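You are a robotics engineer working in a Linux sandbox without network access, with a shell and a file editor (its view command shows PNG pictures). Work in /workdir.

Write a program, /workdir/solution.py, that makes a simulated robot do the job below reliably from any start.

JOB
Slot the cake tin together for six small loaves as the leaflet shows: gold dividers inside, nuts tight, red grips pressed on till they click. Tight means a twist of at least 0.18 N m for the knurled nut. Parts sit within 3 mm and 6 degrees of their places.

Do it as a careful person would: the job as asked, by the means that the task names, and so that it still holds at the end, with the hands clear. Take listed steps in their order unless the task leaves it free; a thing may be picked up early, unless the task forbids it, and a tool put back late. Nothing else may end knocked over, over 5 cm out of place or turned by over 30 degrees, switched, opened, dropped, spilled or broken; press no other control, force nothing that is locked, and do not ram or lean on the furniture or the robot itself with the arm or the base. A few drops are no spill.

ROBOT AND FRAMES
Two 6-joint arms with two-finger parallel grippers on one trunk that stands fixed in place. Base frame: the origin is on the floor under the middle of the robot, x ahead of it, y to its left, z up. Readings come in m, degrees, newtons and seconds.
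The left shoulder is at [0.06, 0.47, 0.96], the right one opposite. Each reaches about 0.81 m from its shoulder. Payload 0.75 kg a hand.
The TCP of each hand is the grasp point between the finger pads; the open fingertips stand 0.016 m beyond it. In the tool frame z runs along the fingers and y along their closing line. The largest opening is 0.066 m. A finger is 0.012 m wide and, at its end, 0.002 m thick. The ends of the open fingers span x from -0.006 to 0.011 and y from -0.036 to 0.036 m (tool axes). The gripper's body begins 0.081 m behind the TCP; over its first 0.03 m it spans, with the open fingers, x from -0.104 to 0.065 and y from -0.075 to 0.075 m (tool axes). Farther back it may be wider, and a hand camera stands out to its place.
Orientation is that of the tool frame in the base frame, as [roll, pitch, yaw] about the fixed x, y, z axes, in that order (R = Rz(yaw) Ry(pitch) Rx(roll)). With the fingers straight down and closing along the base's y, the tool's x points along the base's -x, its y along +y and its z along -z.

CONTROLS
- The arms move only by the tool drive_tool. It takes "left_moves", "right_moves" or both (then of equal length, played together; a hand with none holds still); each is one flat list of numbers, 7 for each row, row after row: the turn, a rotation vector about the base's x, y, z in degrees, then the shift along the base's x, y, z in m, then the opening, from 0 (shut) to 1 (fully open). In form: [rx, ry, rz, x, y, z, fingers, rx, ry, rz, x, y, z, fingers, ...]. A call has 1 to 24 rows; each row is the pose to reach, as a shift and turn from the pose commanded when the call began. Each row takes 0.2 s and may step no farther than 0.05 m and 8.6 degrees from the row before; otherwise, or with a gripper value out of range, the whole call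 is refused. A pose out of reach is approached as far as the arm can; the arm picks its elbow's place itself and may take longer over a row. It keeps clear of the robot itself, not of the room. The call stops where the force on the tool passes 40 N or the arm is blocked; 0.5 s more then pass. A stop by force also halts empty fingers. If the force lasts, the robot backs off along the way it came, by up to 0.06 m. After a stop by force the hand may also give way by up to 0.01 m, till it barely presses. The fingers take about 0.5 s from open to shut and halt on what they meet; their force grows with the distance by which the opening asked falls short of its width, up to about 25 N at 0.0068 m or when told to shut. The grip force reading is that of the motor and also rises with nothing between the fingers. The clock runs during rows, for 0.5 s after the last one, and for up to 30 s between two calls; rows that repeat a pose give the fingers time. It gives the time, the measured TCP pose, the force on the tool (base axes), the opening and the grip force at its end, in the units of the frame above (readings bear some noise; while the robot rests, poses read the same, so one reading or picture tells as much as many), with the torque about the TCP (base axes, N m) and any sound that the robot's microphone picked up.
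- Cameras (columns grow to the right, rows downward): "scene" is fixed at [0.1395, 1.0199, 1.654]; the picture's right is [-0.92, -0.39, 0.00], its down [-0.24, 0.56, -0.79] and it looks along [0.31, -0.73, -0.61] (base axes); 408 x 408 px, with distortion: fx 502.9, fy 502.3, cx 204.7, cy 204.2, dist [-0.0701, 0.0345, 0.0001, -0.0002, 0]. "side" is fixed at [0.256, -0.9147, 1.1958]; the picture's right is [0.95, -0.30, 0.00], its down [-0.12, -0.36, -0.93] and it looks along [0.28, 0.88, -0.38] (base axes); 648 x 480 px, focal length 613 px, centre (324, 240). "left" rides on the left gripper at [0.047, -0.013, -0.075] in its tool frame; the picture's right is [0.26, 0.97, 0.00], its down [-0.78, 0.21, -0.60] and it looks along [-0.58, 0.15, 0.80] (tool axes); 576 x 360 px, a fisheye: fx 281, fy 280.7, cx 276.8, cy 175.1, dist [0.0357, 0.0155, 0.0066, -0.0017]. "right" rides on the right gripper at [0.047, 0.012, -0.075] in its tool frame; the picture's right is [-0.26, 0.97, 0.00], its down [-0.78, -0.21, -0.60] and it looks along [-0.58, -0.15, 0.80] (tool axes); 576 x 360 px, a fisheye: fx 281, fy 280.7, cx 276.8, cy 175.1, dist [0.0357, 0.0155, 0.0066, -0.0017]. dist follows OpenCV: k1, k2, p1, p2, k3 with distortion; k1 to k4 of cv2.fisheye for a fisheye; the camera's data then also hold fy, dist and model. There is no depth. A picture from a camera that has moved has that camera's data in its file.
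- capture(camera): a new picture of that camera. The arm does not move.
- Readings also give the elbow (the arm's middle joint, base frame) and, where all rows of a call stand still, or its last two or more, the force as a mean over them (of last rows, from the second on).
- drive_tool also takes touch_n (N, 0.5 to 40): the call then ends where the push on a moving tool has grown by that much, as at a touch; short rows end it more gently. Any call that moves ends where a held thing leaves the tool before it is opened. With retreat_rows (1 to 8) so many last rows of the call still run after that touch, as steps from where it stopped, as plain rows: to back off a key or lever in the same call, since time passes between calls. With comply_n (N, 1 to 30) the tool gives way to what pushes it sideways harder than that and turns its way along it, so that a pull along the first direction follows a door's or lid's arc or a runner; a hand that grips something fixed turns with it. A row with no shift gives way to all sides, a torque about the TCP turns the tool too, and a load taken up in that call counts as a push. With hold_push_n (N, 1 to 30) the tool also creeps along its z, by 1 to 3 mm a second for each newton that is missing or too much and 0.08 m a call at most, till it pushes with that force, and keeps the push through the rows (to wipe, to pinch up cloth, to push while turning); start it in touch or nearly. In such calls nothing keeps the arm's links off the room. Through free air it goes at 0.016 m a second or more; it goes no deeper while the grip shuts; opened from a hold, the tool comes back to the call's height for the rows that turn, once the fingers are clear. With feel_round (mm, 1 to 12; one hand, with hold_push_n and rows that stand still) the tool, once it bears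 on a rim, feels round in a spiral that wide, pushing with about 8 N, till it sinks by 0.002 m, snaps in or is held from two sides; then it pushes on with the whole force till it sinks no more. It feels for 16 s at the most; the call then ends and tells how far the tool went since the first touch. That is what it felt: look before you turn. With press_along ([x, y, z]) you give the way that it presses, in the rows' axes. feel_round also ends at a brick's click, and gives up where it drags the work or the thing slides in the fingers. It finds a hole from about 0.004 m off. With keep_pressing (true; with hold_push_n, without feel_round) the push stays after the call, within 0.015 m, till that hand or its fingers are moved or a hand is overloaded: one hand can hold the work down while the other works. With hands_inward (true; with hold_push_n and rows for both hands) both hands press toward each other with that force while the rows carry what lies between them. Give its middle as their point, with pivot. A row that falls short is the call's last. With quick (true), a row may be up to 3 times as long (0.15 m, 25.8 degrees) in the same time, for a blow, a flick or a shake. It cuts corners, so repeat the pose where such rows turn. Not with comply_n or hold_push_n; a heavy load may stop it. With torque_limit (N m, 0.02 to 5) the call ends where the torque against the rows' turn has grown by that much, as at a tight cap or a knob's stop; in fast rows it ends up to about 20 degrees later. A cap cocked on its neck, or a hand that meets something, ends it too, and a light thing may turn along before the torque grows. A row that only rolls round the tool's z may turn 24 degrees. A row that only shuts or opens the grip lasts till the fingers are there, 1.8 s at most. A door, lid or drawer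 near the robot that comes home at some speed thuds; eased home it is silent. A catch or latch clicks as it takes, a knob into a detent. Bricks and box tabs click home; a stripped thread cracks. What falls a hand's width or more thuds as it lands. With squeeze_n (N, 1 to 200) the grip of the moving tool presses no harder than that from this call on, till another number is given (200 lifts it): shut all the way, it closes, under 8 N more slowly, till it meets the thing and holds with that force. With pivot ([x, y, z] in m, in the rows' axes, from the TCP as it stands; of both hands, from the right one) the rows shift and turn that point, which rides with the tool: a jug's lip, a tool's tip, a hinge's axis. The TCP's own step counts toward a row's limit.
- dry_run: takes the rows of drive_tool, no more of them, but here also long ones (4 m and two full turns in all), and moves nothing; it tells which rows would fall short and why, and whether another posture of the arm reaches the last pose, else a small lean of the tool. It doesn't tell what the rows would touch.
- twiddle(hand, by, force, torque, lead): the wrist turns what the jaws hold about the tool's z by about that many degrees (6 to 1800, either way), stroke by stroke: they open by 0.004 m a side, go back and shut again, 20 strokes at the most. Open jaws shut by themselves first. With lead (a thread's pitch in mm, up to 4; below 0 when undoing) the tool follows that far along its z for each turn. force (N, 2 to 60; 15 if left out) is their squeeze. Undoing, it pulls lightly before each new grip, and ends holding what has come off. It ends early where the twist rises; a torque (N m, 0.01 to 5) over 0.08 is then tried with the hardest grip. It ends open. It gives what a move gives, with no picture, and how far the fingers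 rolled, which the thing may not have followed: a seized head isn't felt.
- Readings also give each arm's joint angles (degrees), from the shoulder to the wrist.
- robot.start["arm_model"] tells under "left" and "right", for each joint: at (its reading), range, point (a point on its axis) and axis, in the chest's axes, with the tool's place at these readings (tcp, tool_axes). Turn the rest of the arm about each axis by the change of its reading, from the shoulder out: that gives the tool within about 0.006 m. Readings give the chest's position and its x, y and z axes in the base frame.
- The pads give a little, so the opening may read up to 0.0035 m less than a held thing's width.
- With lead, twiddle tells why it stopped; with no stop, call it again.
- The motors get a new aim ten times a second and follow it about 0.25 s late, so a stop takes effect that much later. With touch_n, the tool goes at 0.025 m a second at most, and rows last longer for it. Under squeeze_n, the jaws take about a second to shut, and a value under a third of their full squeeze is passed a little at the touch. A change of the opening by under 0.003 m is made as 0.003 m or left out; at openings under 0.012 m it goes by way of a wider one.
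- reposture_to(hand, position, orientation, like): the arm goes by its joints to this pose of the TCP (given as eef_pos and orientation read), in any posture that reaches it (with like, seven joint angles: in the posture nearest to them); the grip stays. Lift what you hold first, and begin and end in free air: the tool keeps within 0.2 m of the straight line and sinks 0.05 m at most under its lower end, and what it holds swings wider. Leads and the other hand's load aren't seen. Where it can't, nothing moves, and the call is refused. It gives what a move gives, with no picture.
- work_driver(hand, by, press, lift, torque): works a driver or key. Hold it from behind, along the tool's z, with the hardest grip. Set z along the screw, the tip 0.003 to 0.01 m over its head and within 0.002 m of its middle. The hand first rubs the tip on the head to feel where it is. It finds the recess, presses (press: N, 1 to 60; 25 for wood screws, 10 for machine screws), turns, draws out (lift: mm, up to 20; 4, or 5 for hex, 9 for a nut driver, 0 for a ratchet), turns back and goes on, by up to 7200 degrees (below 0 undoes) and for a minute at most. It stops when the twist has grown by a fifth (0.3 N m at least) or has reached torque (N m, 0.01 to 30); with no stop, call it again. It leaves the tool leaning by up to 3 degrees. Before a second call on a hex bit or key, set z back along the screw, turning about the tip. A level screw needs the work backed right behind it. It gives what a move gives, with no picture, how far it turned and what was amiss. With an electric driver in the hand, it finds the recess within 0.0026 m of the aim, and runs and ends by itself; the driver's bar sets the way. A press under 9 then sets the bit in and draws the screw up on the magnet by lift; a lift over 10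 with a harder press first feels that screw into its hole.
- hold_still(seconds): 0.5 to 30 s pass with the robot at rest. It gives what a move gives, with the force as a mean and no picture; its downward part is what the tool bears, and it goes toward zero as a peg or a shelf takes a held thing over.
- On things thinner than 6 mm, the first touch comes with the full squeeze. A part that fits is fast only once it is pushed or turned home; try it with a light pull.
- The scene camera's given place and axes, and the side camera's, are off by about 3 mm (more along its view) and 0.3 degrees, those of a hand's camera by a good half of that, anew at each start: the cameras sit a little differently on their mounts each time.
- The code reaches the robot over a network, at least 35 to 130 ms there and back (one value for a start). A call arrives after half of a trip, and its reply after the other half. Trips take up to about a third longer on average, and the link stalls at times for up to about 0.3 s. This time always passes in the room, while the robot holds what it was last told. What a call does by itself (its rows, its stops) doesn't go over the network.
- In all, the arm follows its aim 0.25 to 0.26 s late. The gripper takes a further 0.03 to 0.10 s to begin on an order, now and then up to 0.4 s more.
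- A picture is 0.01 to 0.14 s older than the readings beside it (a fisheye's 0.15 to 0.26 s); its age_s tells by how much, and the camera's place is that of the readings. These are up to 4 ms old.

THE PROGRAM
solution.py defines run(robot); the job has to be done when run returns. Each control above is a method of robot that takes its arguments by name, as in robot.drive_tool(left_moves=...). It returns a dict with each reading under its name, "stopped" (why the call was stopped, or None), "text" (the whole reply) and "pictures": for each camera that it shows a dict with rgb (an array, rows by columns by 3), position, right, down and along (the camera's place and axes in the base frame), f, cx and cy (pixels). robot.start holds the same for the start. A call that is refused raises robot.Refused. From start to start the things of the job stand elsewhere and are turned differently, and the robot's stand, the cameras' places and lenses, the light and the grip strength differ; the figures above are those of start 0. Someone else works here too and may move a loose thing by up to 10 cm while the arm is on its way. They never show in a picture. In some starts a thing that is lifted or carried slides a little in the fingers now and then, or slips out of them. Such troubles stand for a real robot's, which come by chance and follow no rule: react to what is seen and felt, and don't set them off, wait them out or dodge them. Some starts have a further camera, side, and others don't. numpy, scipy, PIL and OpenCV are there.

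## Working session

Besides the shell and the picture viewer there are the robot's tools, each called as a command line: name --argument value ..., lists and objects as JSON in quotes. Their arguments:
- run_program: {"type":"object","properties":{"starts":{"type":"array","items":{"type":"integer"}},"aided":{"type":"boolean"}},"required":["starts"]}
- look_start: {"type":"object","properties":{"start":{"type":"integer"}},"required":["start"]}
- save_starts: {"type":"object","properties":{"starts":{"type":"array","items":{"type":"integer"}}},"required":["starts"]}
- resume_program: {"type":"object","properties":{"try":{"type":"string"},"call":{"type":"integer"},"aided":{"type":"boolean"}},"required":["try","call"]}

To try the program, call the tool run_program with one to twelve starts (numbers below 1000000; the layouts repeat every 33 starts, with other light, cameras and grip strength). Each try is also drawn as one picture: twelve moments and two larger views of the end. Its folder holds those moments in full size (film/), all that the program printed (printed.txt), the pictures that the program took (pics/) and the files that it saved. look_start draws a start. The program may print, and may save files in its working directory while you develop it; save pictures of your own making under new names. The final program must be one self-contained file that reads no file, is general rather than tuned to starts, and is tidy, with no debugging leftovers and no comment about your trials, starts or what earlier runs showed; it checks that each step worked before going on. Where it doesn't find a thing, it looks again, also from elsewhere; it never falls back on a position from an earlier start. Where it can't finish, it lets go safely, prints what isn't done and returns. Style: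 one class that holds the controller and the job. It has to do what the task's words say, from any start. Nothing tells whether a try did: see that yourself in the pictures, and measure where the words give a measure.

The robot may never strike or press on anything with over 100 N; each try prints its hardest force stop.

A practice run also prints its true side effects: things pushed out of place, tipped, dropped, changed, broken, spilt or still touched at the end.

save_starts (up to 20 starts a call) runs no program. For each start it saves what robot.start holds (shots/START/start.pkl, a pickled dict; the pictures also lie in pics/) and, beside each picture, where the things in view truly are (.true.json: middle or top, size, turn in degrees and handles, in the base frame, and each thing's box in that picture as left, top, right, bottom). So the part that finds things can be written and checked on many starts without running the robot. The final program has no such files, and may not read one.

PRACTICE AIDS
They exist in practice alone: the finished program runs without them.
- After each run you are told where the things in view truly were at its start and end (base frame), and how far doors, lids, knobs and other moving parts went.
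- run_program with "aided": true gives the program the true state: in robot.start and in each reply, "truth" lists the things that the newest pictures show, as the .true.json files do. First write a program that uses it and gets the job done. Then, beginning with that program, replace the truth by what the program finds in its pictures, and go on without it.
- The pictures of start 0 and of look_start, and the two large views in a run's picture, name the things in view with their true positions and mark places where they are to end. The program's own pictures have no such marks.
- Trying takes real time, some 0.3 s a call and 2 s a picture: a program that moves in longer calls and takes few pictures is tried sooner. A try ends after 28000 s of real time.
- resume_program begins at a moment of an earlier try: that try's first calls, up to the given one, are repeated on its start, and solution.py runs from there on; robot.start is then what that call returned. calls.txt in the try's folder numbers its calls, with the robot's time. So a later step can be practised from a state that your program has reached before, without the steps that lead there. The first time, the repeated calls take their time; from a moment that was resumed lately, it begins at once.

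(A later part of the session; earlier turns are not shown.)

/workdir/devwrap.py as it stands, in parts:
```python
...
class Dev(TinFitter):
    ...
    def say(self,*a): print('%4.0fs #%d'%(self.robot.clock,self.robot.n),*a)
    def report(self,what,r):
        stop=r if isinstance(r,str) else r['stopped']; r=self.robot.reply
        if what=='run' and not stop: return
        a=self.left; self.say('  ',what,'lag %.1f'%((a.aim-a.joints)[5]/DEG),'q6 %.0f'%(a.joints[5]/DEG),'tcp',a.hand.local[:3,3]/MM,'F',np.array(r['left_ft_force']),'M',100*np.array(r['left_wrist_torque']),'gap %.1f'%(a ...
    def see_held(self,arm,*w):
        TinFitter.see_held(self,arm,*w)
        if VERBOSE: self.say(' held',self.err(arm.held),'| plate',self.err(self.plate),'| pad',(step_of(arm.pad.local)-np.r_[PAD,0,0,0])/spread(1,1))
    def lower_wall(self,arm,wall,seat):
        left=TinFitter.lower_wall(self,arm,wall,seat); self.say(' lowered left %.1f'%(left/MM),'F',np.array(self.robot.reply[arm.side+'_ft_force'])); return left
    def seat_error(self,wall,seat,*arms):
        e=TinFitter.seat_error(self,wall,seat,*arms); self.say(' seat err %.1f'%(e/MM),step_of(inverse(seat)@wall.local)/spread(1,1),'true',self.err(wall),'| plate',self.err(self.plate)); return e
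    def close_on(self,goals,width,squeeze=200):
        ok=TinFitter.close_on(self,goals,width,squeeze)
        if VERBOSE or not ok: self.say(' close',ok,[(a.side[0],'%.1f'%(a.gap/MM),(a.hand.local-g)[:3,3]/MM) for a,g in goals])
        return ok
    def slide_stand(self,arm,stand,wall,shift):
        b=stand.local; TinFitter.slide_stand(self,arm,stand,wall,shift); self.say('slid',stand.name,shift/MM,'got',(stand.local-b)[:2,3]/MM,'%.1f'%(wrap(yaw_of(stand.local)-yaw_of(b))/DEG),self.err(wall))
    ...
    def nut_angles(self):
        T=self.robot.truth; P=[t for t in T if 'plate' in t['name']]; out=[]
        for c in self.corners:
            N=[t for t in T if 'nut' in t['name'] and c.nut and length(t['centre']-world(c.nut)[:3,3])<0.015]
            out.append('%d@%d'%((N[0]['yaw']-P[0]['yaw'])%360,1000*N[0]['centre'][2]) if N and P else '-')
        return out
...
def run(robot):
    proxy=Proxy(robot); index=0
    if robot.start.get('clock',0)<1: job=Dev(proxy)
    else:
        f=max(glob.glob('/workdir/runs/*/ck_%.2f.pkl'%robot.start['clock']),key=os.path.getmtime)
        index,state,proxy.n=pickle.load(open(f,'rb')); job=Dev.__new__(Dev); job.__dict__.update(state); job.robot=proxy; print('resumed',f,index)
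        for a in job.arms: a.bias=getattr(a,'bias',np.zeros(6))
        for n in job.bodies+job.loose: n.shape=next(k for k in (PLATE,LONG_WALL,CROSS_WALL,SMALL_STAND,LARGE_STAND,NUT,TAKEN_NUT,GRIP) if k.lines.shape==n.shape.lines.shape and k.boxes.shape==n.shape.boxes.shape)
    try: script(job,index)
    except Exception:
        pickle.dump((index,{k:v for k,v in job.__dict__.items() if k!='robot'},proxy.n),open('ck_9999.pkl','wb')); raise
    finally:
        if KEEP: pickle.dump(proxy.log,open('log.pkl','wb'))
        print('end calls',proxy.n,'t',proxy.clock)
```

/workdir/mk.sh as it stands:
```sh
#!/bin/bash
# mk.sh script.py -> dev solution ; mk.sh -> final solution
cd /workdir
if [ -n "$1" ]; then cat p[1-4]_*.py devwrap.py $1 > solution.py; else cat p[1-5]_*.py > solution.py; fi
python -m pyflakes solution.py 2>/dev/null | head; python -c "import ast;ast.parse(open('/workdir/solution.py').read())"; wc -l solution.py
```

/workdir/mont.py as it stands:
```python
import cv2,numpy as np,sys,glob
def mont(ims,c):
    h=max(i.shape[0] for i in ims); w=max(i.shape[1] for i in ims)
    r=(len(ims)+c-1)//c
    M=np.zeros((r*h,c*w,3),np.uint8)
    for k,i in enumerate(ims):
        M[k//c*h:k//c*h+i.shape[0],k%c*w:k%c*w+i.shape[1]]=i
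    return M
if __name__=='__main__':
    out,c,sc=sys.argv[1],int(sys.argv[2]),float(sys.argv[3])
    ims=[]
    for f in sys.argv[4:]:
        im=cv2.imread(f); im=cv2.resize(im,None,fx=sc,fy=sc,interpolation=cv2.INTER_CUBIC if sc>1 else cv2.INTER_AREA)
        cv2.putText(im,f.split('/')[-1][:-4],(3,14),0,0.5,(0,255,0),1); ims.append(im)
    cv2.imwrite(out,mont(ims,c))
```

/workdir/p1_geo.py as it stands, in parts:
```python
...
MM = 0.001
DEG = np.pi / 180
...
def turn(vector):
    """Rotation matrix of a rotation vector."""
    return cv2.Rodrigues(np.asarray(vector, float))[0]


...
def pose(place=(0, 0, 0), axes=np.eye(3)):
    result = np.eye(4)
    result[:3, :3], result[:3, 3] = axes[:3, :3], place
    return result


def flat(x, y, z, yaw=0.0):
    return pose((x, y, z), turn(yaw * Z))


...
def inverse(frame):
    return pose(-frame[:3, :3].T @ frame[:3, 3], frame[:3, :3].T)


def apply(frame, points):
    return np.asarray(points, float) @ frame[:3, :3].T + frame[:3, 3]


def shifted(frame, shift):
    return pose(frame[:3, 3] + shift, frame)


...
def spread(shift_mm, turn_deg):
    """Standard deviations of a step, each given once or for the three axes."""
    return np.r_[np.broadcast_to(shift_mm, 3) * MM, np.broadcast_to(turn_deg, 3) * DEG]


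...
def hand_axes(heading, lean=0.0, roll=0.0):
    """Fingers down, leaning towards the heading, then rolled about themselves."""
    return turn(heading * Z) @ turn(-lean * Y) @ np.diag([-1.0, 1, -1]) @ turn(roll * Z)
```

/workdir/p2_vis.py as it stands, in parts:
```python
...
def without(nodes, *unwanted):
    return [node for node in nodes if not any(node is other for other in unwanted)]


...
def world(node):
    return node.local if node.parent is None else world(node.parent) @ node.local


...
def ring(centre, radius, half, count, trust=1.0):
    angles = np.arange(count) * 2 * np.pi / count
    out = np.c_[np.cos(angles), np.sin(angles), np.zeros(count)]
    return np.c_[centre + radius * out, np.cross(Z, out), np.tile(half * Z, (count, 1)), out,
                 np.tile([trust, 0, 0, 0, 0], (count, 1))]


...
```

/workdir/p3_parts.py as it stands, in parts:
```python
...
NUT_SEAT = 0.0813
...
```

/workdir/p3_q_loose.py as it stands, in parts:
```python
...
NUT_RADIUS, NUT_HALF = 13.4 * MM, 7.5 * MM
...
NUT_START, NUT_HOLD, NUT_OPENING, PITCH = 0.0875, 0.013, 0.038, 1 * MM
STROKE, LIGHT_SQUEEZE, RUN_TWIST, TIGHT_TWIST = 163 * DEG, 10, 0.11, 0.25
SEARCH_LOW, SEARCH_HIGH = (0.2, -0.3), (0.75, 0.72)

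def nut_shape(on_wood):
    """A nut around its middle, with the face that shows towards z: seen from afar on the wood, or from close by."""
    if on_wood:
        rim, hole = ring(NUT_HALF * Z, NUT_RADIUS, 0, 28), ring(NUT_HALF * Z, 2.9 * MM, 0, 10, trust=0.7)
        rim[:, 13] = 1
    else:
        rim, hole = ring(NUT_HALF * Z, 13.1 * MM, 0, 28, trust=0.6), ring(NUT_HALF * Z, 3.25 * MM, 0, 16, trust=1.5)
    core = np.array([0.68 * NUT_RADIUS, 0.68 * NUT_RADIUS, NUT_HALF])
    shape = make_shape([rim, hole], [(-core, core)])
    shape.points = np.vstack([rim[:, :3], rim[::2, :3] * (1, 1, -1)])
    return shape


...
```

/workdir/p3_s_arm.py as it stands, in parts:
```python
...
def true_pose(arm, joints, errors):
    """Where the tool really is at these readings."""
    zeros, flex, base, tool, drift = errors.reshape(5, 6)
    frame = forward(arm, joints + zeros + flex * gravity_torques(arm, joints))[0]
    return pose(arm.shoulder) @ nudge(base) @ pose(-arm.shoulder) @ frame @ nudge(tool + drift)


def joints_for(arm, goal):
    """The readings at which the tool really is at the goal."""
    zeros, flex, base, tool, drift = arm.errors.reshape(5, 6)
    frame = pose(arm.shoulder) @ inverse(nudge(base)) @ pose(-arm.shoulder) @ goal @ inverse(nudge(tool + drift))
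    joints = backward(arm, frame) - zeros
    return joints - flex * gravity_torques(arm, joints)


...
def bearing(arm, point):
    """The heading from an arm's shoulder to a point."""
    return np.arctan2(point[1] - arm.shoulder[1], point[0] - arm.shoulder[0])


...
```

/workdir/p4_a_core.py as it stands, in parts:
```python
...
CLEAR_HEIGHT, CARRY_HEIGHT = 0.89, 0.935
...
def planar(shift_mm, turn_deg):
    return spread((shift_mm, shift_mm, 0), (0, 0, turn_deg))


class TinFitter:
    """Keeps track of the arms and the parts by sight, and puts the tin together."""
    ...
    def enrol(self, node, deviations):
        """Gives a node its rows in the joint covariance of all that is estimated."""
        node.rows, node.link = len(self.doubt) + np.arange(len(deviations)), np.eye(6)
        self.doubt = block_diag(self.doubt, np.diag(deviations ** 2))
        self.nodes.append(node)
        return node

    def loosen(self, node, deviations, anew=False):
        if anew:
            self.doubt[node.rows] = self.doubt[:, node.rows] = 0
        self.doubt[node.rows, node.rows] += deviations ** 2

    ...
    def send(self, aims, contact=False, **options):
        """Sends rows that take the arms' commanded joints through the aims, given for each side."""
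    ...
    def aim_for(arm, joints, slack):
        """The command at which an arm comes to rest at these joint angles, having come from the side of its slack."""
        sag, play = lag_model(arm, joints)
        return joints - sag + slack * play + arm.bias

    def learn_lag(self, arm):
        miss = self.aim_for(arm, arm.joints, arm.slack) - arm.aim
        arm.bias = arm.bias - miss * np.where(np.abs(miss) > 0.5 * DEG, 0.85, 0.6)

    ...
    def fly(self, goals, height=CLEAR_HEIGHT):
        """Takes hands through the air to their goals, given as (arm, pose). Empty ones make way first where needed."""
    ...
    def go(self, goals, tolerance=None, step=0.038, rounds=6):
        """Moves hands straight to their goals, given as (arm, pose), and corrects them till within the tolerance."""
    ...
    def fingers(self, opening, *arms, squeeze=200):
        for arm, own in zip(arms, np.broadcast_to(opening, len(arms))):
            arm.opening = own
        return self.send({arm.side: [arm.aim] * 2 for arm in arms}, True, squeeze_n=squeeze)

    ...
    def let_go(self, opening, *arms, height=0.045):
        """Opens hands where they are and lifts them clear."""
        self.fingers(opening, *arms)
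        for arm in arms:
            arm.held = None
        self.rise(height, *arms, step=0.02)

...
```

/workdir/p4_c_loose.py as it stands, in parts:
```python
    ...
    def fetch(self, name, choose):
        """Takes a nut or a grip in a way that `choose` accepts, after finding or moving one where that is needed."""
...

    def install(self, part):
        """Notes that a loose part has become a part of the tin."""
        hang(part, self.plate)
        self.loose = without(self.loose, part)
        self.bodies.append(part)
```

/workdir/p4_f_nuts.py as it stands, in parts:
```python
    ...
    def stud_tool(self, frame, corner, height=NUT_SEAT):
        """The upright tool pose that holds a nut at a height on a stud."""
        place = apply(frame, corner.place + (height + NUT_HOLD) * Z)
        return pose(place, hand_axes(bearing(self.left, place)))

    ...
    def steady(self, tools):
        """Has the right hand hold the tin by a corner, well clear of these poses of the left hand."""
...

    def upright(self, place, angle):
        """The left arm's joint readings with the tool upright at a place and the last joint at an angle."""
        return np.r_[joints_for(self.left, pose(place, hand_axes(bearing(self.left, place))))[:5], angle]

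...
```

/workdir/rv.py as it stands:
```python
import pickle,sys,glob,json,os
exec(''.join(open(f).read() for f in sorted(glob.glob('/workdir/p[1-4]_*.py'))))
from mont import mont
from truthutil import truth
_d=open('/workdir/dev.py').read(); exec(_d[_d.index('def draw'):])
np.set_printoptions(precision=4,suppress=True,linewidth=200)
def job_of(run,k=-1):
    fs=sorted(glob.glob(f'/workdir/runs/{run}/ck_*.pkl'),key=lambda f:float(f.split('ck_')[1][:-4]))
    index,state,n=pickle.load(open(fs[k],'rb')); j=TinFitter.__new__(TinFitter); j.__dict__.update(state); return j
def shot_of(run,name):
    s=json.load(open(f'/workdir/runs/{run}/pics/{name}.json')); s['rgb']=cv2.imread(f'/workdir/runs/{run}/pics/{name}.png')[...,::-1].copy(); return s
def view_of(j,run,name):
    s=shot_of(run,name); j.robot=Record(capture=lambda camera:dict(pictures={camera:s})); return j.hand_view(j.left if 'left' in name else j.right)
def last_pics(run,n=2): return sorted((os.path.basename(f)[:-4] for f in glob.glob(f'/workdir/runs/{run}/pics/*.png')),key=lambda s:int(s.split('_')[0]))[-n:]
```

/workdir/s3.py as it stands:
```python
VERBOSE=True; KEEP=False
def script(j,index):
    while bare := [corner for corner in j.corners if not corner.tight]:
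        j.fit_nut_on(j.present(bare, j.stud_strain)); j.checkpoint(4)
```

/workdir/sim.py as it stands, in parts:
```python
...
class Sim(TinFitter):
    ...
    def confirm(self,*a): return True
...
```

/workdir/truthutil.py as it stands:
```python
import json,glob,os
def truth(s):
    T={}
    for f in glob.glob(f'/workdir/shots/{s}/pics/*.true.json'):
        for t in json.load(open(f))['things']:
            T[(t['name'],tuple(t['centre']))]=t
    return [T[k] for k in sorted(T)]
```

```bash
cd /workdir && python - <<'EOF'
s=open('p4_f_nuts.py').read()
a=s.index('    def upright'); 
s=s[:a]+'''    def upright(self, place, angle, ahead=0.0):
        """The left arm's joint readings with the tool upright, its last joint at an angle and a place so far along its x."""
        arm = self.left
        for shift in (ahead, 0):
            joints = np.r_[joints_for(arm, pose(place, hand_axes(bearing(arm, place))))[:5], angle]
            place = place - shift * true_pose(arm, joints, arm.errors)[:3, 0]
        return joints

    def roll(self, joints, step, **options):
        """Turns the left hand's last joint, which shakes the other joints' play out. Returns the twist that it meets."""
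        arm = self.left
        last = self.aim_for(arm, joints, 0)
        aims = np.linspace(np.r_[last[:5], arm.aim[5]], last, int(abs(last - arm.aim)[5] / step) + 2)
        stopped = self.send({arm.side: aims[len(aims) == 2:]}, True, **options)["stopped"]
        arm.slack[:5] = 0
        if stopped:
            return options.get("torque_limit", 0) * ("torque" in stopped)
        return (self.aim_for(arm, arm.joints, 1) - arm.aim)[5] * -WRIST_STIFFNESS

    def set_nut(self, corner):
        """Sets the held nut on a stud. True if it has sunk on to the thread."""
        arm, nut = self.left, self.left.held
        for height in (0.014, 0.007, 0.008, 0.008, 0.008):
            self.see_held(arm)
            miss = apply(self.plate.local, corner.place + NUT_START * Z) - world(nut)[:3, 3]
            tool = shifted(arm.hand.local, miss)
            tool = pose(tool[:3, 3], turn(np.cross(tool[:3, 2], -Z)) @ tool[:3, :3])
            self.go([(arm, shifted(tool, height * Z))], 0.7 * MM, 0.012)
            if height < 0.01 and abs(self.lower(arm, shifted(tool, -3 * MM * Z), 6 * MM) - 2.5 * MM) < 2.2 * MM:
                return True
        return False

    def regrip(self, nut, squeeze, ahead, above):
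        """Lets go of a nut on its stud, turns the hand back, and takes the nut so far along and below the TCP."""
        arm = self.left

        def joints():
            return self.upright(world(nut)[:3, 3] + above * Z, -STROKE, ahead)

        def goal():
            return true_pose(arm, joints(), arm.errors)

        if abs(arm.gap - 0.025) < 4 * MM:
            self.fingers(NUT_OPENING, arm)
            self.roll(joints(), 23 * DEG)
            self.learn_lag(arm)
        else:
            arm.opening = NUT_OPENING
            self.fly([(arm, shifted(goal(), 0.045 * Z))])
        self.loosen(self.plate, planar(1, 0.4))
        self.loosen(nut, spread((0, 0, 0.6), 0))
        self.confirm(self.plate, arm)
        if arm.hand.local[2, 3] > goal()[2, 3] + 0.012:
            self.fly([(arm, shifted(goal(), 0.03 * Z))])
            self.close_on([(arm, goal())], 2 * NUT_RADIUS, squeeze)
        else:
            if np.any(np.abs(goal() - arm.hand.local)[:3, 3] > MM * np.array([1.8, 1.8, 2.5])):
                self.go([(arm, goal())], 1.3 * MM, rounds=3)
            self.fingers(0, arm, squeeze=squeeze)
        if abs(arm.gap - 0.025) > 4 * MM:
            raise RuntimeError("the nut isn't between the fingers")

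    def run_down(self, nut, place):
        """Gives the nut one long stroke with a light grip. Returns the twist at its end."""
        arm, before = self.left, self.left.joints[5]
        twist = self.roll(self.upright(place, STROKE), 23 * DEG, torque_limit=RUN_TWIST)
        height = nut.local[2, 3] - (arm.joints[5] - before) / (2 * np.pi) * PITCH
        nut.local = pose((*nut.local[:2, 3], max(NUT_SEAT, height)))
        return twist

    def tighten(self, nut):
        """Turns the nut on in small steps with the hardest grip, till it is tight or slips. Returns the greatest twist."""
        self.regrip(nut, 200, 2.5 * MM, NUT_HOLD)
        place, most = apply(self.left.hand.local, 2.5 * MM * X), 0
        for angle in self.left.joints[5] + np.arange(8, 90, 3.5) * DEG:
            twist = self.roll(self.upright(place, angle, 2.5 * MM), 4 * DEG)
            most = max(most, twist)
            if most > TIGHT_TWIST or twist < most - 0.05:
                break
        return most

    def screw_down(self, nut):
        """Runs the nut down and tightens it. True once it sits on the walls and has borne the twist."""
        arm, twist, twists = self.left, 0, []
        if arm.opening == 0:
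            self.fingers(0, arm, squeeze=LIGHT_SQUEEZE)
            twist = self.run_down(nut, arm.hand.local[:3, 3])
        for _ in range(16):
            if twist > 0.8 * RUN_TWIST and nut.local[2, 3] < NUT_SEAT + 2 * MM:
                twist = self.tighten(nut)
                twists.append(twist)
                if max(twists) > TIGHT_TWIST or sum(value > 0.85 * TIGHT_TWIST for value in twists) > 2:
                    return True
            else:
                self.regrip(nut, LIGHT_SQUEEZE, 0.7 * MM, NUT_HOLD + 1.5 * MM)
                twist = self.run_down(nut, world(nut)[:3, 3] + (NUT_HOLD + 1.5 * MM) * Z)
        return False

    def fit_nut_on(self, corner):
        arm = self.left
        if corner.nut is None:
            self.fetch("nut", self.choose_nut_hold)
        tool = self.stud_tool(self.plate.local, corner, NUT_START)
        self.fly([(arm, shifted(tool @ flat(0, 0, 0, -100 * DEG), 0.03 * Z))], CARRY_HEIGHT)
        self.steady(np.array([tool @ flat(0, 0, 0, angle * DEG) for angle in range(0, 360, 30)]))
        if corner.nut is None:
            if not self.set_nut(corner):
                raise RuntimeError("a nut doesn't go on to its stud")
            corner.nut, arm.held = arm.held, None
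            self.install(corner.nut, pose(corner.place + NUT_START * Z), spread((0.2, 0.2, 0.7), 0))
        corner.tight = self.screw_down(corner.nut)
        self.let_go(NUT_OPENING, *self.arms, height=0.06)
        self.loosen(self.plate, planar(2, 1))
        self.confirm(self.plate, *self.arms)
'''
open('p4_f_nuts.py','w').write(s)
s=open('p4_c_loose.py').read()
a=s.index('    def install')
s=s[:a]+'''    def install(self, part, seat, deviations):
        """Notes that a loose part has become a part of the tin."""
        part.parent, part.local = self.plate, seat
        self.loose = without(self.loose, part)
        self.bodies.append(self.enrol(part, deviations))
'''
open('p4_c_loose.py','w').write(s)
s=open('p3_q_loose.py').read()
s=s.replace('''STROKE, LIGHT_SQUEEZE, RUN_TWIST, TIGHT_TWIST = 163 * DEG, 10, 0.11, 0.25
''','''STROKE, LIGHT_SQUEEZE, RUN_TWIST, TIGHT_TWIST = 163 * DEG, 10, 0.11, 0.245
WRIST_STIFFNESS = 0.155 / DEG
''')
open('p3_q_loose.py','w').write(s)
s=open('devwrap.py').read()
a=s.index('    def report'); b=s.index('    def see_held')
s=s[:a]+'''    def report(self,what,r):
        r=self.robot.reply
        a=self.left; self.say('  ',what,'tcp',a.hand.local[:3,3]/MM,'F',np.array(r['left_ft_force']),'M',100*np.array(r['left_wrist_torque']),'gap %.1f'%(a.gap/MM),r['left_grip_force'])
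    def lower(self,arm,goal,stage=12*MM):
        left=TinFitter.lower(self,arm,goal,stage)
        if VERBOSE and arm.held is not None and arm.held.name!='wall': self.say('  lower left %.1f'%(left/MM),(arm.hand.local-goal)[:2,3]/MM,'Fz',self.robot.reply[arm.side+'_ft_force'][2])
        return left
    def run_down(self,nut,place):
        z=nut.local[2,3]; t=TinFitter.run_down(self,nut,place); self.runs=getattr(self,'runs',[])+['%.1f/%d'%((z-NUT_SEAT)/MM,100*t)]; return t
    def roll(self,*a,**k):
        t=TinFitter.roll(self,*a,**k); self.tw=getattr(self,'tw',[])+['%d/%d'%(100*t,100*self.robot.reply['left_wrist_torque'][2])]; return t
    def tighten(self,nut):
        self.tw=[]; t=TinFitter.tighten(self,nut)
        if VERBOSE: self.say('  runs',*getattr(self,'runs',[]),'| z %.1f tighten'%((nut.local[2,3]-NUT_SEAT)/MM),*self.tw[1:],self.nut_angles(),'nut in tool',apply(inverse(self.left.hand.local),world(nut)[:3,3])/MM)
        self.runs=[]; return t
'''+s[b:]
open('devwrap.py','w').write(s)
EOF
./mk.sh s3.py
```

```text
2319 solution.py
```

resume_program --try "015_start0" --call 361 --aided true

```text
start 0: the program crashed; ended at 903 s after 296 calls; force stops 0; side effects: tin floor is still touched; picture: runs/028_start0/film.png
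truly, at the start (base frame, m): tin floor plate middle [0.54, -0.076, 0.782], turned -91.0 degrees; side wall middle [0.565, 0.23, 0.783], turned -90.0 degrees; side wall middle [0.675, 0.23, 0.783], turned -90.0 degrees; middle divider middle [0.62, 0.23, 0.783], turned -90.0 degrees; end wall middle [0.532, -0.271, 0.783], turned -1.0 degrees; end wall middle [0.529, -0.391, 0.783], turned -1.0 degrees; cross divider middle [0.531, -0.331, 0.783], turned -1.0 degrees; cross divider middle [0.528, -0.451, 0.783], turned -1.0 degrees; knurled nut middle [0.488, 0.23, 0.755], turned 71.0 degrees; knurled nut middle [0.477, 0.395, 0.747], turned 113.0 degrees; knurled nut middle [0.425, 0.197, 0.755], turned -90.0 degrees; knurled nut middle [0.438, 0.09, 0.754], turned -119.0 degrees; tin grip middle [0.372, 0.348, 0.752], turned -99.0 degrees; tin grip middle [0.493, 0.175, 0.759], turned -90.0 degrees; small wall stand middle [0.545, 0.23, 0.754], turned -90.0 degrees
truly, at the end (base frame, m): tin floor plate middle [0.443, -0.068, 0.782], turned -87.0 degrees; side wall middle [0.353, -0.073, 0.779], turned -87.0 degrees; side wall middle [0.533, -0.065, 0.779], turned -87.0 degrees; middle divider middle [0.443, -0.069, 0.779], turned -87.0 degrees; end wall middle [0.447, -0.158, 0.779], turned 2.0 degrees; end wall middle [0.439, 0.021, 0.779], turned 2.0 degrees; cross divider middle [0.445, -0.099, 0.779], turned 2.0 degrees; cross divider middle [0.442, -0.039, 0.779], turned 2.0 degrees; knurled nut middle [0.341, 0.026, 0.822], turned -60.0 degrees; knurled nut middle [0.477, 0.395, 0.747], turned 113.0 degrees; knurled nut middle [0.537, 0.035, 0.821], turned -73.0 degrees; knurled nut middle [0.382, 0.275, 0.755], turned -6.0 degrees; tin grip middle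 [0.371, 0.428, 0.748], turned -99.0 degrees; tin grip middle [0.463, 0.176, 0.759], turned -89.0 degrees; large wall stand middle [0.53, -0.389, 0.754], turned -90.0 degrees; small wall stand middle [0.514, 0.232, 0.754], turned -89.0 degrees
held [ 1.4  1.6 -0.8] y-71.4 t0 | plate [2.1 1.5 0. ] y-0.2 t0 | pad [-0.8 -0.  -1.4 -0.   0.2  0. ]
 800s #595   lower left 2.2 [ 0.1 -0.2] Fz 13.2
   [stop] 842s row 6 (left hand): the torque grew by the amount asked; the comm
   [stop] 891s row 6 (left hand): the torque grew by the amount asked; the comm
 902s #655   runs 6.2/17 4.9/4 3.9/7 2.9/11 2.8/5 1.8/5 0.9/7 -0.1/11 | z -0.2 tighten 2/4 1/6 5/4 2/6 -2/5 ['49@822', '-', '-', '14@821'] nut in tool [ 2.2 -0.5 11.7]
end calls 656 t 902.7
Traceback (most recent call last):
  File "solution.py", line 2310, in run
    try: script(job,index)
         ~~~~~~^^^^^^^^^^^
  File "solution.py", line 2319, in script
    j.fit_nut_on(j.present(bare, j.stud_strain)); j.checkpoint(4)
    ~~~~~~~~~~~~^^^^^^^^^^^^^^^^^^^^^^^^^^^^^^^^
  File "solution.py", line 2296, in fit_nut_on
    TinFitter.fit_nut_on(self,c); self.say('nut',c.tight,self.nut_angles(),self.err(self.plate))
    ~~~~~~~~~~~~~~~~~~~~^^^^^^^^
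  File "solution.py", line 2126, in fit_nut_on
    corner.tight = self.screw_down(corner.nut)
                   ~~~~~~~~~~~~~~~^^^^^^^^^^^^
  File "solution.py", line 2110, in screw_down
    self.regrip(nut, LIGHT_SQUEEZE, 0.7 * MM, NUT_HOLD + 1.5 * MM)
    ~~~~~~~~~~~^^^^^^^^^^^^^^^^^^^^^^^^^^^^^^^^^^^^^^^^^^^^^^^^^^^
  File "solution.py", line 2060, in regrip
    self.roll(joints(), 23 * DEG)
    ~~~~~~~~~^^^^^^^^^^^^^^^^^^^^
  File "solution.py", line 2267, in roll
    t=TinFitter.roll(self,*a,**k); self.tw=getattr(self,'tw',[])+['%d/%d'%(100*t,100*self.robot.reply['left_wrist_torque'][2])]; return t
  File "solution.py", line 2029, in roll
    stopped = self.send({arm.side: aims[len(aims) == 2:]}, True, **options)["stopped"]
              ~~~~~~~~~^^^^^^^^^^^^^^^^^^^^^^^^^^^^^^^^^^^^^^^^^^^^^^^^^^^^
  File "solution.py", line 1233, in send
    reply = self.note(self.robot.drive_tool(**options))
                      ~~~~~~~~~~~~~~~~~~~~~^^^^^^^^^^^
  File "solution.py", line 2235, in call
    r=getattr(self.r,name)(**k); self.n+=1; self.last=name
Refused: row 1 steps farther than a row can; nothing moved
```

```bash
cd /workdir; cat runs/028_start0/printed.txt | cut -c1-330 | head -30
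```

```text
resumed /workdir/runs/015_start0/ck_470.00.pkl 3
 480s #369  close True [('l', '25.1', array([ 0.1, -0.2,  1.1]))]
 504s #383  close True [('r', '5.3', array([-0.9,  1. , -0.3]))]
 504s #384  held [ 2.3  1.4 -1.4] y89.6 t0 | plate [1.4 1.1 0. ] y0.1 t0 | pad [-1.  -0.  -0.7 -0.  -0.5  0. ]
 510s #391  held [ 1.9  1.1 -0.2] y89.9 t0 | plate [1.5 1.3 0. ] y0.2 t0 | pad [-0.4  0.1 -1.6  0.  -0.  -0. ]
 514s #395   lower left 2.2 [0.1 0.2] Fz 11.0
 580s #433   runs 6.2/13 4.3/13 3.5/14 2.6/8 1.5/12 | z 0.5 tighten 8/6 6/3 6/4 6/8 10/-1 9/6 8/0 6/-1 3/2 ['-', '-', '-', '316@823'] nut in tool [ 3.7 -0.7 13.6]
 595s #450   runs | z 0.6 tighten 5/-2 5/2 3/1 6/2 4/2 6/2 5/0 2/4 2/1 0/7 ['-', '-', '-', '282@823'] nut in tool [ 2.3 -1.1 13.4]
 621s #471   runs 0.5/12 | z -0.1 tighten 4/6 6/4 4/5 7/6 4/2 1/1 ['-', '-', '-', '272@822'] nut in tool [ 2.6 -0.7 12.1]
   [stop] 641s row 10 (left hand): the held thing left the tool; the commanded 
   look 485 l 0.41 n357 strain 3.9 80 52 36 26 - 54 25 - - 36 15
 669s #499  close True [('l', '24.9', array([ 0.2, -0.2,  0.1]))]
   [stop] 672s row 6 (left hand): the held thing left the tool; the commanded p
 686s #512  close True [('l', '24.5', array([ 0.4,  1. , -0.3]))]
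   [stop] 690s row 10 (left hand): the held thing left the tool; the commanded 
   look 517 l 0.42 n369 strain 4.0 85 - 26 49 44 29 47 29 - - 8
 716s #528  close True [('l', '24.9', array([ 0.2,  0.3, -0.3]))]
   [stop] 719s row 6 (left hand): the torque grew by the amount asked; the comm
 728s #538   runs -0.2/-4 -0.0/0 0.0/0 -0.4/0 -0.0/11 | z -0.5 tighten 43/40 ['-', '-', '-', '15@821'] nut in tool [ 4.2 -0.7 14.3]
 731s #542 nut True ['-', '-', '-', '14@821'] [1.6 0.9 0. ] y0.2 t0
== checkpoint 4 call 543 t=734
 753s #556  close True [('l', '5.3', array([ 0.1,  0.2, -0.2])), ('r', '5.3', array([0.5, 1.7, 0.6]))]
 758s #561 turned [447.4 -78.5] 90 off [-2.4  3.4] 4.7 [2.  0.9 0. ] y-0.1 t0 ['-', '-', '-', '14@821']
 770s #570  close True [('l', '25.8', array([ 0.9, -0.1, -0.7]))]
 790s #583  close True [('r', '5.3', array([-0.9,  0.7,  2.6]))]
 790s #584  held [ 1.4  1.7 -0.6] y-71.4 t2 | plate [2.2 1.4 0. ] y-0.1 t0 | pad [-1.2 -0.  -0.8 -0.  -0.3  0. ]
 796s #591  held [ 1.4  1.6 -0.8] y-71.4 t0 | plate [2.1 1.5 0. ] y-0.2 t0 | pad [-0.8 -0.  -1.4 -0.   0.2  0. ]
 800s #595   lower left 2.2 [ 0.1 -0.2] Fz 13.2
   [stop] 842s row 6 (left hand): the torque grew by the amount asked; the comm
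   [stop] 891s row 6 (left hand): the torque grew by the amount asked; the comm
```

```bash
cd /workdir && python - <<'EOF'
s=open('p4_f_nuts.py').read()
a=s.index('    def roll'); b=s.index('    def set_nut')
s=s[:a]+'''    def roll(self, joints, step, **options):
        """Turns the left hand's last joint, which shakes the other joints' play out. Returns the last reply."""
        arm = self.left
        last = self.aim_for(arm, joints, 0)
        aims = np.linspace(np.r_[last[:5], arm.aim[5]], last, int(abs(last - arm.aim)[5] / step) + 2)
        aims = [*aims[int(step < 8 * DEG):], last]
        for first in range(0, len(aims), 24):
            reply = self.send({arm.side: aims[first:first + 24]}, True, **options)
            if reply["stopped"]:
                break
        arm.slack[:5] = 0
        return reply

    def twist(self, reply):
        """The twist that the left hand bears, by the motor's reading and by how far the soft joint trails its command."""
        lag = (self.left.aim - self.left.bias - self.left.joints)[5]
        return (WRIST_STIFFNESS * lag + reply["left_wrist_torque"][2]) / 2 - WRIST_FRICTION

'''+s[b:]
s=s.replace("6 * MM) - 2.5 * MM) < 2.2 * MM","6 * MM) - 3 * MM) < 2.2 * MM")
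a=s.index('    def run_down'); b=s.index('    def fit_nut_on')
s=s[:a]+'''    def run_down(self, nut, place):
        """Gives the nut one long stroke with a light grip, a slow one near its seat. True if it seems to have got there."""
        arm, before, near = self.left, self.left.joints[5], nut.local[2, 3] < NUT_SEAT + 2 * MM
        reply = self.roll(self.upright(place, STROKE), (7 if near else 23) * DEG, torque_limit=0.11 if near else 0.17)
        height = nut.local[2, 3] - (arm.joints[5] - before) / (2 * np.pi) * PITCH
        nut.local = pose((*nut.local[:2, 3], max(NUT_SEAT, height)))
        return near and bool(reply["stopped"] or self.twist(reply) > 0.1)

    def tighten(self, nut):
        """Turns the nut on in small steps with the hardest grip, till it is tight or slips. Returns the twist reached."""
        self.regrip(nut, 200, 2.5 * MM, NUT_HOLD)
        place, angle = apply(self.left.hand.local, 2.5 * MM * X), self.left.joints[5]
        last = most = 0
        while angle < 70 * DEG - STROKE and most < TIGHT_TWIST and last > most - 0.07:
            angle += np.interp(last, (0.08, 0.2), (6, 2.5)) * DEG
            reply = self.roll(self.upright(place, angle, 2.5 * MM), 7 * DEG)
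            if reply["stopped"]:
                break
            last, most = self.twist(reply), max(most, (last + self.twist(reply)) / 2)
        return most

    def screw_down(self, nut):
        """Runs the nut down and tightens it. True once it sits on the walls and has borne the twist."""
        arm, seated, twists = self.left, False, []
        if arm.opening == 0:
            self.fingers(0, arm, squeeze=LIGHT_SQUEEZE)
            self.run_down(nut, arm.hand.local[:3, 3])
        for _ in range(16):
            if seated:
                twists.append(self.tighten(nut))
                if max(twists) > TIGHT_TWIST or sum(twist > 0.85 * TIGHT_TWIST for twist in twists) > 2:
                    return True
                seated = twists[-1] > 0.08
            else:
                self.regrip(nut, LIGHT_SQUEEZE, 0.7 * MM, NUT_HOLD + MM)
                seated = self.run_down(nut, world(nut)[:3, 3] + (NUT_HOLD + MM) * Z)
        return False

'''+s[b:]
open('p4_f_nuts.py','w').write(s)
s=open('p3_q_loose.py').read()
s=s.replace('''STROKE, LIGHT_SQUEEZE, RUN_TWIST, TIGHT_TWIST = 163 * DEG, 10, 0.11, 0.245
WRIST_STIFFNESS = 0.155 / DEG
''','''STROKE, LIGHT_SQUEEZE, TIGHT_TWIST = 163 * DEG, 10, 0.235
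WRIST_STIFFNESS, WRIST_FRICTION = 0.155 / DEG, 0.03
''')
s=s.replace("rim, hole = ring(NUT_HALF * Z, 13.1 * MM, 0, 28, trust=0.6), ring(NUT_HALF * Z, 3.25 * MM, 0, 16, trust=1.5)",
"face = (NUT_HALF - MM) * Z\n        rim, hole = ring(face, 13.1 * MM, 0, 28, trust=0.6), ring(face, 3.25 * MM, 0, 16, trust=1.5)")
s=s.replace("core = np.array([0.68 * NUT_RADIUS, 0.68 * NUT_RADIUS, NUT_HALF])","core = np.array([0.68 * NUT_RADIUS, 0.68 * NUT_RADIUS, rim[0, 2]])")
open('p3_q_loose.py','w').write(s)
s=open('devwrap.py').read()
a=s.index('    def run_down'); b=s.index('    def tighten')
s=s[:a]+'''    def run_down(self,nut,place):
        z=nut.local[2,3]; t=TinFitter.run_down(self,nut,place); self.runs=getattr(self,'runs',[])+['%.1f%s'%((z-NUT_SEAT)/MM,'S'*t)]; return t
    def roll(self,*a,**k):
        r=TinFitter.roll(self,*a,**k); A=self.left; self.tw=getattr(self,'tw',[])+['%d/%d'%(100*WRIST_STIFFNESS*(A.aim-A.bias-A.joints)[5],100*r['left_wrist_torque'][2])]; return r
'''+s[b:]
s=s.replace("'| z %.1f tighten'%((nut.local[2,3]-NUT_SEAT)/MM)","'| z %.1f tighten %.2f:'%((nut.local[2,3]-NUT_SEAT)/MM,t)")
open('devwrap.py','w').write(s)
EOF
./mk.sh s3.py
```

```text
2329 solution.py
```

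resume_program --try "015_start0" --call 361 --aided true

```text
start 0: the program crashed; ended at 518 s after 35 calls; force stops 0; side effects: tin floor is still touched; tin nut2 is still touched; picture: runs/029_start0/film.png
truly, at the start (base frame, m): tin floor plate middle [0.54, -0.076, 0.782], turned -91.0 degrees; side wall middle [0.565, 0.23, 0.783], turned -90.0 degrees; side wall middle [0.675, 0.23, 0.783], turned -90.0 degrees; middle divider middle [0.62, 0.23, 0.783], turned -90.0 degrees; end wall middle [0.532, -0.271, 0.783], turned -1.0 degrees; end wall middle [0.529, -0.391, 0.783], turned -1.0 degrees; cross divider middle [0.531, -0.331, 0.783], turned -1.0 degrees; cross divider middle [0.528, -0.451, 0.783], turned -1.0 degrees; knurled nut middle [0.488, 0.23, 0.755], turned 71.0 degrees; knurled nut middle [0.477, 0.395, 0.747], turned 113.0 degrees; knurled nut middle [0.425, 0.197, 0.755], turned -90.0 degrees; knurled nut middle [0.438, 0.09, 0.754], turned -119.0 degrees; tin grip middle [0.372, 0.348, 0.752], turned -99.0 degrees; tin grip middle [0.493, 0.175, 0.759], turned -90.0 degrees; small wall stand middle [0.545, 0.23, 0.754], turned -90.0 degrees
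truly, at the end (base frame, m): tin floor plate middle [0.402, -0.085, 0.782], turned -54.0 degrees; side wall middle [0.329, -0.139, 0.779], turned -54.0 degrees; side wall middle [0.474, -0.032, 0.779], turned -54.0 degrees; middle divider middle [0.402, -0.086, 0.779], turned -54.0 degrees; end wall middle [0.455, -0.158, 0.779], turned 36.0 degrees; end wall middle [0.348, -0.013, 0.779], turned 36.0 degrees; cross divider middle [0.42, -0.109, 0.779], turned 36.0 degrees; cross divider middle [0.384, -0.061, 0.779], turned 36.0 degrees; knurled nut middle [0.457, 0.231, 0.755], turned 72.0 degrees; knurled nut middle [0.477, 0.395, 0.747], turned 113.0 degrees; knurled nut middle [0.422, 0.053, 0.827], turned 83.0 degrees; knurled nut middle [0.382, 0.275, 0.755], turned -6.0 degrees; tin grip middle [0.371, 0.428, 0.748], turned -99.0 degrees; tin grip middle [0.463, 0.176, 0.759], turned -89.0 degrees; small wall stand middle [0.514, 0.232, 0.754], turned -89.0 degrees; large wall stand middle [0.53, -0.389, 0.754], turned -90.0 degrees
resumed /workdir/runs/015_start0/ck_470.00.pkl 3
 482s #371  close True [('l', '24.1', array([-0.8,  1.2, -1.2]))]
 504s #383  close True [('r', '5.3', array([-1.1,  0.7, -0.5]))]
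 504s #384  held [1.3 1.  0.7] y-85.8 t0 | plate [1.2 1.  0. ] y0.2 t0 | pad [-1.4  0.  -2.1 -0.  -0.1 -0. ]
 510s #391  held [1.5 1.4 0.9] y-85.7 t0 | plate [1.3 1.2 0. ] y0.2 t0 | pad [-1.2  0.  -2.4 -0.   0.  -0. ]
 513s #394   lower left 3.5 [ 0.3 -0.7] Fz 13.5
end calls 396 t 518.3
Traceback (most recent call last):
  File "solution.py", line 2320, in run
    try: script(job,index)
         ~~~~~~^^^^^^^^^^^
  File "solution.py", line 2329, in script
    j.fit_nut_on(j.present(bare, j.stud_strain)); j.checkpoint(4)
    ~~~~~~~~~~~~^^^^^^^^^^^^^^^^^^^^^^^^^^^^^^^^
  File "solution.py", line 2306, in fit_nut_on
    TinFitter.fit_nut_on(self,c); self.say('nut',c.tight,self.nut_angles(),self.err(self.plate))
    ~~~~~~~~~~~~~~~~~~~~^^^^^^^^
  File "solution.py", line 2136, in fit_nut_on
    corner.tight = self.screw_down(corner.nut)
                   ~~~~~~~~~~~~~~~^^^^^^^^^^^^
  File "solution.py", line 2112, in screw_down
    self.run_down(nut, arm.hand.local[:3, 3])
    ~~~~~~~~~~~~~^^^^^^^^^^^^^^^^^^^^^^^^^^^^
  File "solution.py", line 2275, in run_down
    z=nut.local[2,3]; t=TinFitter.run_down(self,nut,place); self.runs=getattr(self,'runs',[])+['%.1f%s'%((z-NUT_SEAT)/MM,'S'*t)]; return t
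                                                                                                                         ~~~^~
TypeError: can't multiply sequence by non-int of type 'numpy.bool'
```

```bash
cd /workdir && python - <<'EOF'
s=open('devwrap.py').read()
s=s.replace("'S'*t)","'S'*bool(t))")
s=s.replace("""    except Exception:
        pickle.dump((index,{k:v for k,v in job.__dict__.items() if k!='robot'},proxy.n),open('ck_9999.pkl','wb')); raise""",
"""    except Exception as e:
        pickle.dump((index,{k:v for k,v in job.__dict__.items() if k!='robot'},proxy.n),open('ck_9999.pkl','wb'))
        import traceback; print('CRASH',repr(e),'/'.join('%s:%d'%(f.name,f.lineno) for f in traceback.extract_tb(e.__traceback__)[1:]))""")
open('devwrap.py','w').write(s)
EOF
./mk.sh s3.py
```

```text
2330 solution.py
```

resume_program --try "015_start0" --call 361 --aided true

```text
start 0: the program ran to its end; ended at 1139 s after 425 calls; force stops 0; side effects: tin nut1 is still touched; tin nut2 is still touched; picture: runs/030_start0/film.png
truly, at the start (base frame, m): tin floor plate middle [0.54, -0.076, 0.782], turned -91.0 degrees; side wall middle [0.565, 0.23, 0.783], turned -90.0 degrees; side wall middle [0.675, 0.23, 0.783], turned -90.0 degrees; middle divider middle [0.62, 0.23, 0.783], turned -90.0 degrees; end wall middle [0.532, -0.271, 0.783], turned -1.0 degrees; end wall middle [0.529, -0.391, 0.783], turned -1.0 degrees; cross divider middle [0.531, -0.331, 0.783], turned -1.0 degrees; cross divider middle [0.528, -0.451, 0.783], turned -1.0 degrees; knurled nut middle [0.488, 0.23, 0.755], turned 71.0 degrees; knurled nut middle [0.477, 0.395, 0.747], turned 113.0 degrees; knurled nut middle [0.425, 0.197, 0.755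], turned -90.0 degrees; knurled nut middle [0.438, 0.09, 0.754], turned -119.0 degrees; tin grip middle [0.372, 0.348, 0.752], turned -99.0 degrees; tin grip middle [0.493, 0.175, 0.759], turned -90.0 degrees; small wall stand middle [0.545, 0.23, 0.754], turned -90.0 degrees
truly, at the end (base frame, m): tin floor plate middle [0.421, -0.091, 0.782], turned -165.0 degrees; side wall middle [0.396, -0.004, 0.779], turned -165.0 degrees; side wall middle [0.443, -0.178, 0.779], turned -165.0 degrees; middle divider middle [0.42, -0.091, 0.779], turned -165.0 degrees; end wall middle [0.333, -0.114, 0.779], turned -75.0 degrees; end wall middle [0.507, -0.068, 0.779], turned -75.0 degrees; cross divider middle [0.391, -0.099, 0.779], turned -75.0 degrees; cross divider middle [0.449, -0.083, 0.779], turned -75.0 degrees; knurled nut middle [0.49, 0.029, 0.821], turned 93.0 degrees; knurled nut middle [0.3, -0.022, 0.822], turned -83.0 degrees; knurled nut middle [0.542, -0.161, 0.821], turned -124.0 degrees; knurled nut middle [0.382, 0.275, 0.755], turned -6.0 degrees; tin grip middle [0.371, 0.428, 0.748], turned -99.0 degrees; tin grip middle [0.463, 0.176, 0.759], turned -89.0 degrees; large wall stand middle [0.53, -0.389, 0.754], turned -90.0 degrees; cake tin leaflet middle [0.839, -0.124, 0.873], turned -95.0 degrees
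0 ['-', '-', '-', '40@821']
 692s #504  close True [('l', '25.8', array([-1.2,  0.9,  0.1]))]
 707s #514  close True [('r', '5.3', array([-0.9,  1. , -1.2]))]
 707s #515  held [1.  1.9 0.5] y-71.8 t0 | plate [ 1.1  0.9 -0. ] y-0.4 t0 | pad [-0.1 -0.  -2.1 -0.   0.1  0. ]
 713s #522  held [1.6 1.9 0.8] y-71.9 t1 | plate [ 2.2  0.9 -0. ] y-0.5 t0 | pad [ 0.1 -0.  -2.5 -0.   0.8  0. ]
 721s #530   lower left 6.8 [ 0.4 -0.5] Fz 12.2
 721s #531  held [1.9 1.2 1.2] y-71.6 t0 | plate [ 1.7  0.7 -0. ] y-0.7 t0 | pad [ 0.1 -0.  -2.5 -0.1  0.7  0. ]
 727s #538   lower left 7.8 [ 0.9 -1.9] Fz 10.4
 727s #539  held [2.  1.3 0.2] y-70.6 t1 | plate [ 1.1  0.5 -0. ] y0.1 t0 | pad [ 0.2 -0.  -2.6 -0.1  1.   0. ]
 733s #545   lower left 3.5 [ 0.4 -0.2] Fz 12.9
   [stop] 833s row 24 (left hand): the torque grew by the amount asked; the com
 845s #592   runs 6.2 5.3 4.4 3.6 2.7 1.8 0.9S | z 0.2 tighten 0.26: 27/24 23/26 33/34 ['264@821', '-', '-', '40@821'] nut in tool [ 3.1 -0.3 13.7]
 848s #596 nut True ['258@821', '-', '-', '40@821'] [ 1.2  0.8 -0. ] y-0.2 t0
== checkpoint 4 call 597 t=849
 872s #612  close True [('l', '5.3', array([0.4, 0.4, 0.4])), ('r', '5.3', array([-1. ,  0.8, -1. ]))]
   [stop] 874s row 4 (left hand): the held thing left the tool; the commanded p
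   look 618 lr 0.37 n518 strain 3.0 79 - 18 38 84 19 12 23 26 13 - -
 904s #634  close True [('l', '5.3', array([ 0.4,  0.3, -0. ])), ('r', '5.3', array([-2.1,  0. , -3.3]))]
 926s #653  close True [('l', '5.3', array([ 0. ,  0.9, -1.2])), ('r', '5.3', array([-0.8, -1.1, -0.8]))]
 945s #671  close True [('l', '5.3', array([-0.5,  0.2,  0.8])), ('r', '5.3', array([ 0.6,  0.5, -0.4]))]
 963s #689  close True [('l', '5.3', array([ 1.2, -1.9,  1.2])), ('r', '5.3', array([-0.5, -0.3, -0.1]))]
 967s #694 turned [447.4 -79. ] -2 off [-2.1  4.7] 4.9 [ 0.2  0.7 -0. ] y-0.3 t0 ['258@821', '-', '-', '40@821']
 981s #705  close True [('l', '24.1', array([1.8, 0.3, 1.1]))]
1002s #720  close True [('r', '25.6', array([-1.2,  0.2, -1.2]))]
1002s #721  held [ 0.5  0.8 -0. ] y67.2 t2 | plate [ 0.4  0.5 -0. ] y-0.3 t0 | pad [ 0.   0.1 -2.1  0.  -0.1 -0. ]
1007s #728  held [ 1.2  1.4 -0.6] y67.4 t0 | plate [ 0.7  0.4 -0. ] y-0.3 t0 | pad [-0.5 -0.  -1.3 -0.  -0.8  0. ]
1015s #737   lower left 2.5 [0.8 0.5] Fz 8.5
   look 779 l 0.20 n232 strain 1.6 84 - 9 10 - - 13 - 6 18 - - 6
CRASH RuntimeError("the nut isn't between the fingers") script:2330/fit_nut_on:2306/fit_nut_on:2136/screw_down:2120/regrip:2084
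end calls 786 t 1139.4
```

```bash
cd /workdir && head -14 runs/030_start0/printed.txt | cut -c1-300; tail -45 runs/030_start0/calls.txt | tr '\n' ';' | sed 's/drive_tool/d/g; s/capture/C/g'; python - <<'EOF'
exec(open('/workdir/rv.py').read())
n=last_pics('030_start0',6); print(n)
mont('/workdir/v/a.png',3,0.9,[f'/workdir/runs/030_start0/pics/{k}.png' for k in n])
EOF
```

```text
resumed /workdir/runs/015_start0/ck_470.00.pkl 3
 481s #370  close True [('l', '25.1', array([0.8, 0. , 1.5]))]
 502s #381  close True [('r', '5.3', array([-1.2,  0.2, -0.7]))]
 502s #382  held [1.9 0.8 0.1] y89.4 t0 | plate [1.4 0.8 0. ] y0.2 t0 | pad [-0.2  0.1 -2.4  0.   0.1 -0. ]
 508s #389  held [1.6 1.1 0.8] y89.5 t0 | plate [1.5 0.9 0. ] y0.3 t0 | pad [-0.2  0.1 -2.6  0.1  0.3 -0. ]
 515s #397   lower left 6.3 [-0.1 -1. ] Fz 10.7
 515s #398  held [2.3 1.  0.1] y-81.5 t0 | plate [1.6 0.9 0. ] y0.2 t0 | pad [-0.4 -0.  -2.9  0.  -0.4  0. ]
 520s #403   lower left 3.1 [-0.3 -0.3] Fz 10.1
 631s #455   runs 6.2 5.0 4.3 3.6 2.8 1.7 1.1S | z 0.6 tighten 0.24: 6/2 27/26 27/22 30/28 ['-', '-', '-', '47@821'] nut in tool [ 1.4 -0.5 14.2]
 634s #459 nut True ['-', '-', '-', '40@821'] [2.1 1.  0. ] y0.3 t0
== checkpoint 4 call 460 t=636
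 656s #474  close True [('l', '5.3', array([ 0.5, -1.2,  0.6])), ('r', '5.3', array([-1.1,  0.7, -1. ]))]
 677s #491  close True [('l', '5.3', array([ 0.6, -0. ,  1.7])), ('r', '5.3', array([-1.7,  0.7,  2.2]))]
 680s #496 turned [447.4 -78.7] 87 off [-2.   1.5] 2.4 [ 2.4  0.8 -0. ] y-0.3 t0 ['-', '-', '-', '40@821']
742 1027.4 s C;743 1028.4 s d;744 1029.2 s d;745 1030.0 s d;746 1031.5 s d;747 1036.3 s d;748 1038.4 s d;749 1042.4 s d;750 1042.7 s C;751 1043.7 s d;752 1044.5 s d;753 1046.3 s d;754 1050.3 s d;755 1051.5 s d;756 1055.5 s d;757 1055.8 s C;758 1057.7 s d;759 1061.7 s d;760 1063.8 s d;761 1067.7 s d;762 1068.0 s C;763 1070.1 s d;764 1074.1 s d;765 1075.9 s d;766 1079.9 s d;767 1080.3 s C;768 1082.3 s d;769 1090.1 s d;770 1095.5 s d;771 1097.1 s d;772 1101.1 s d;773 1101.4 s C;774 1103.4 s d;775 1111.7 s d;776 1117.1 s d;777 1118.5 s d;778 1122.5 s d;779 1122.8 s C;780 1123.6 s C;781 1123.8 s C;782 1123.8 s C;783 1135.7 s d;784 1136.7 s d;785 1137.4 s d;786 1139.4 s d;['822_left', '829_left', '835_left', '836_left', '837_scene', '838_side']Traceback (most recent call last):
  File "<stdin>", line 3, in <module>
TypeError: mont() takes 2 positional arguments but 4 were given
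```

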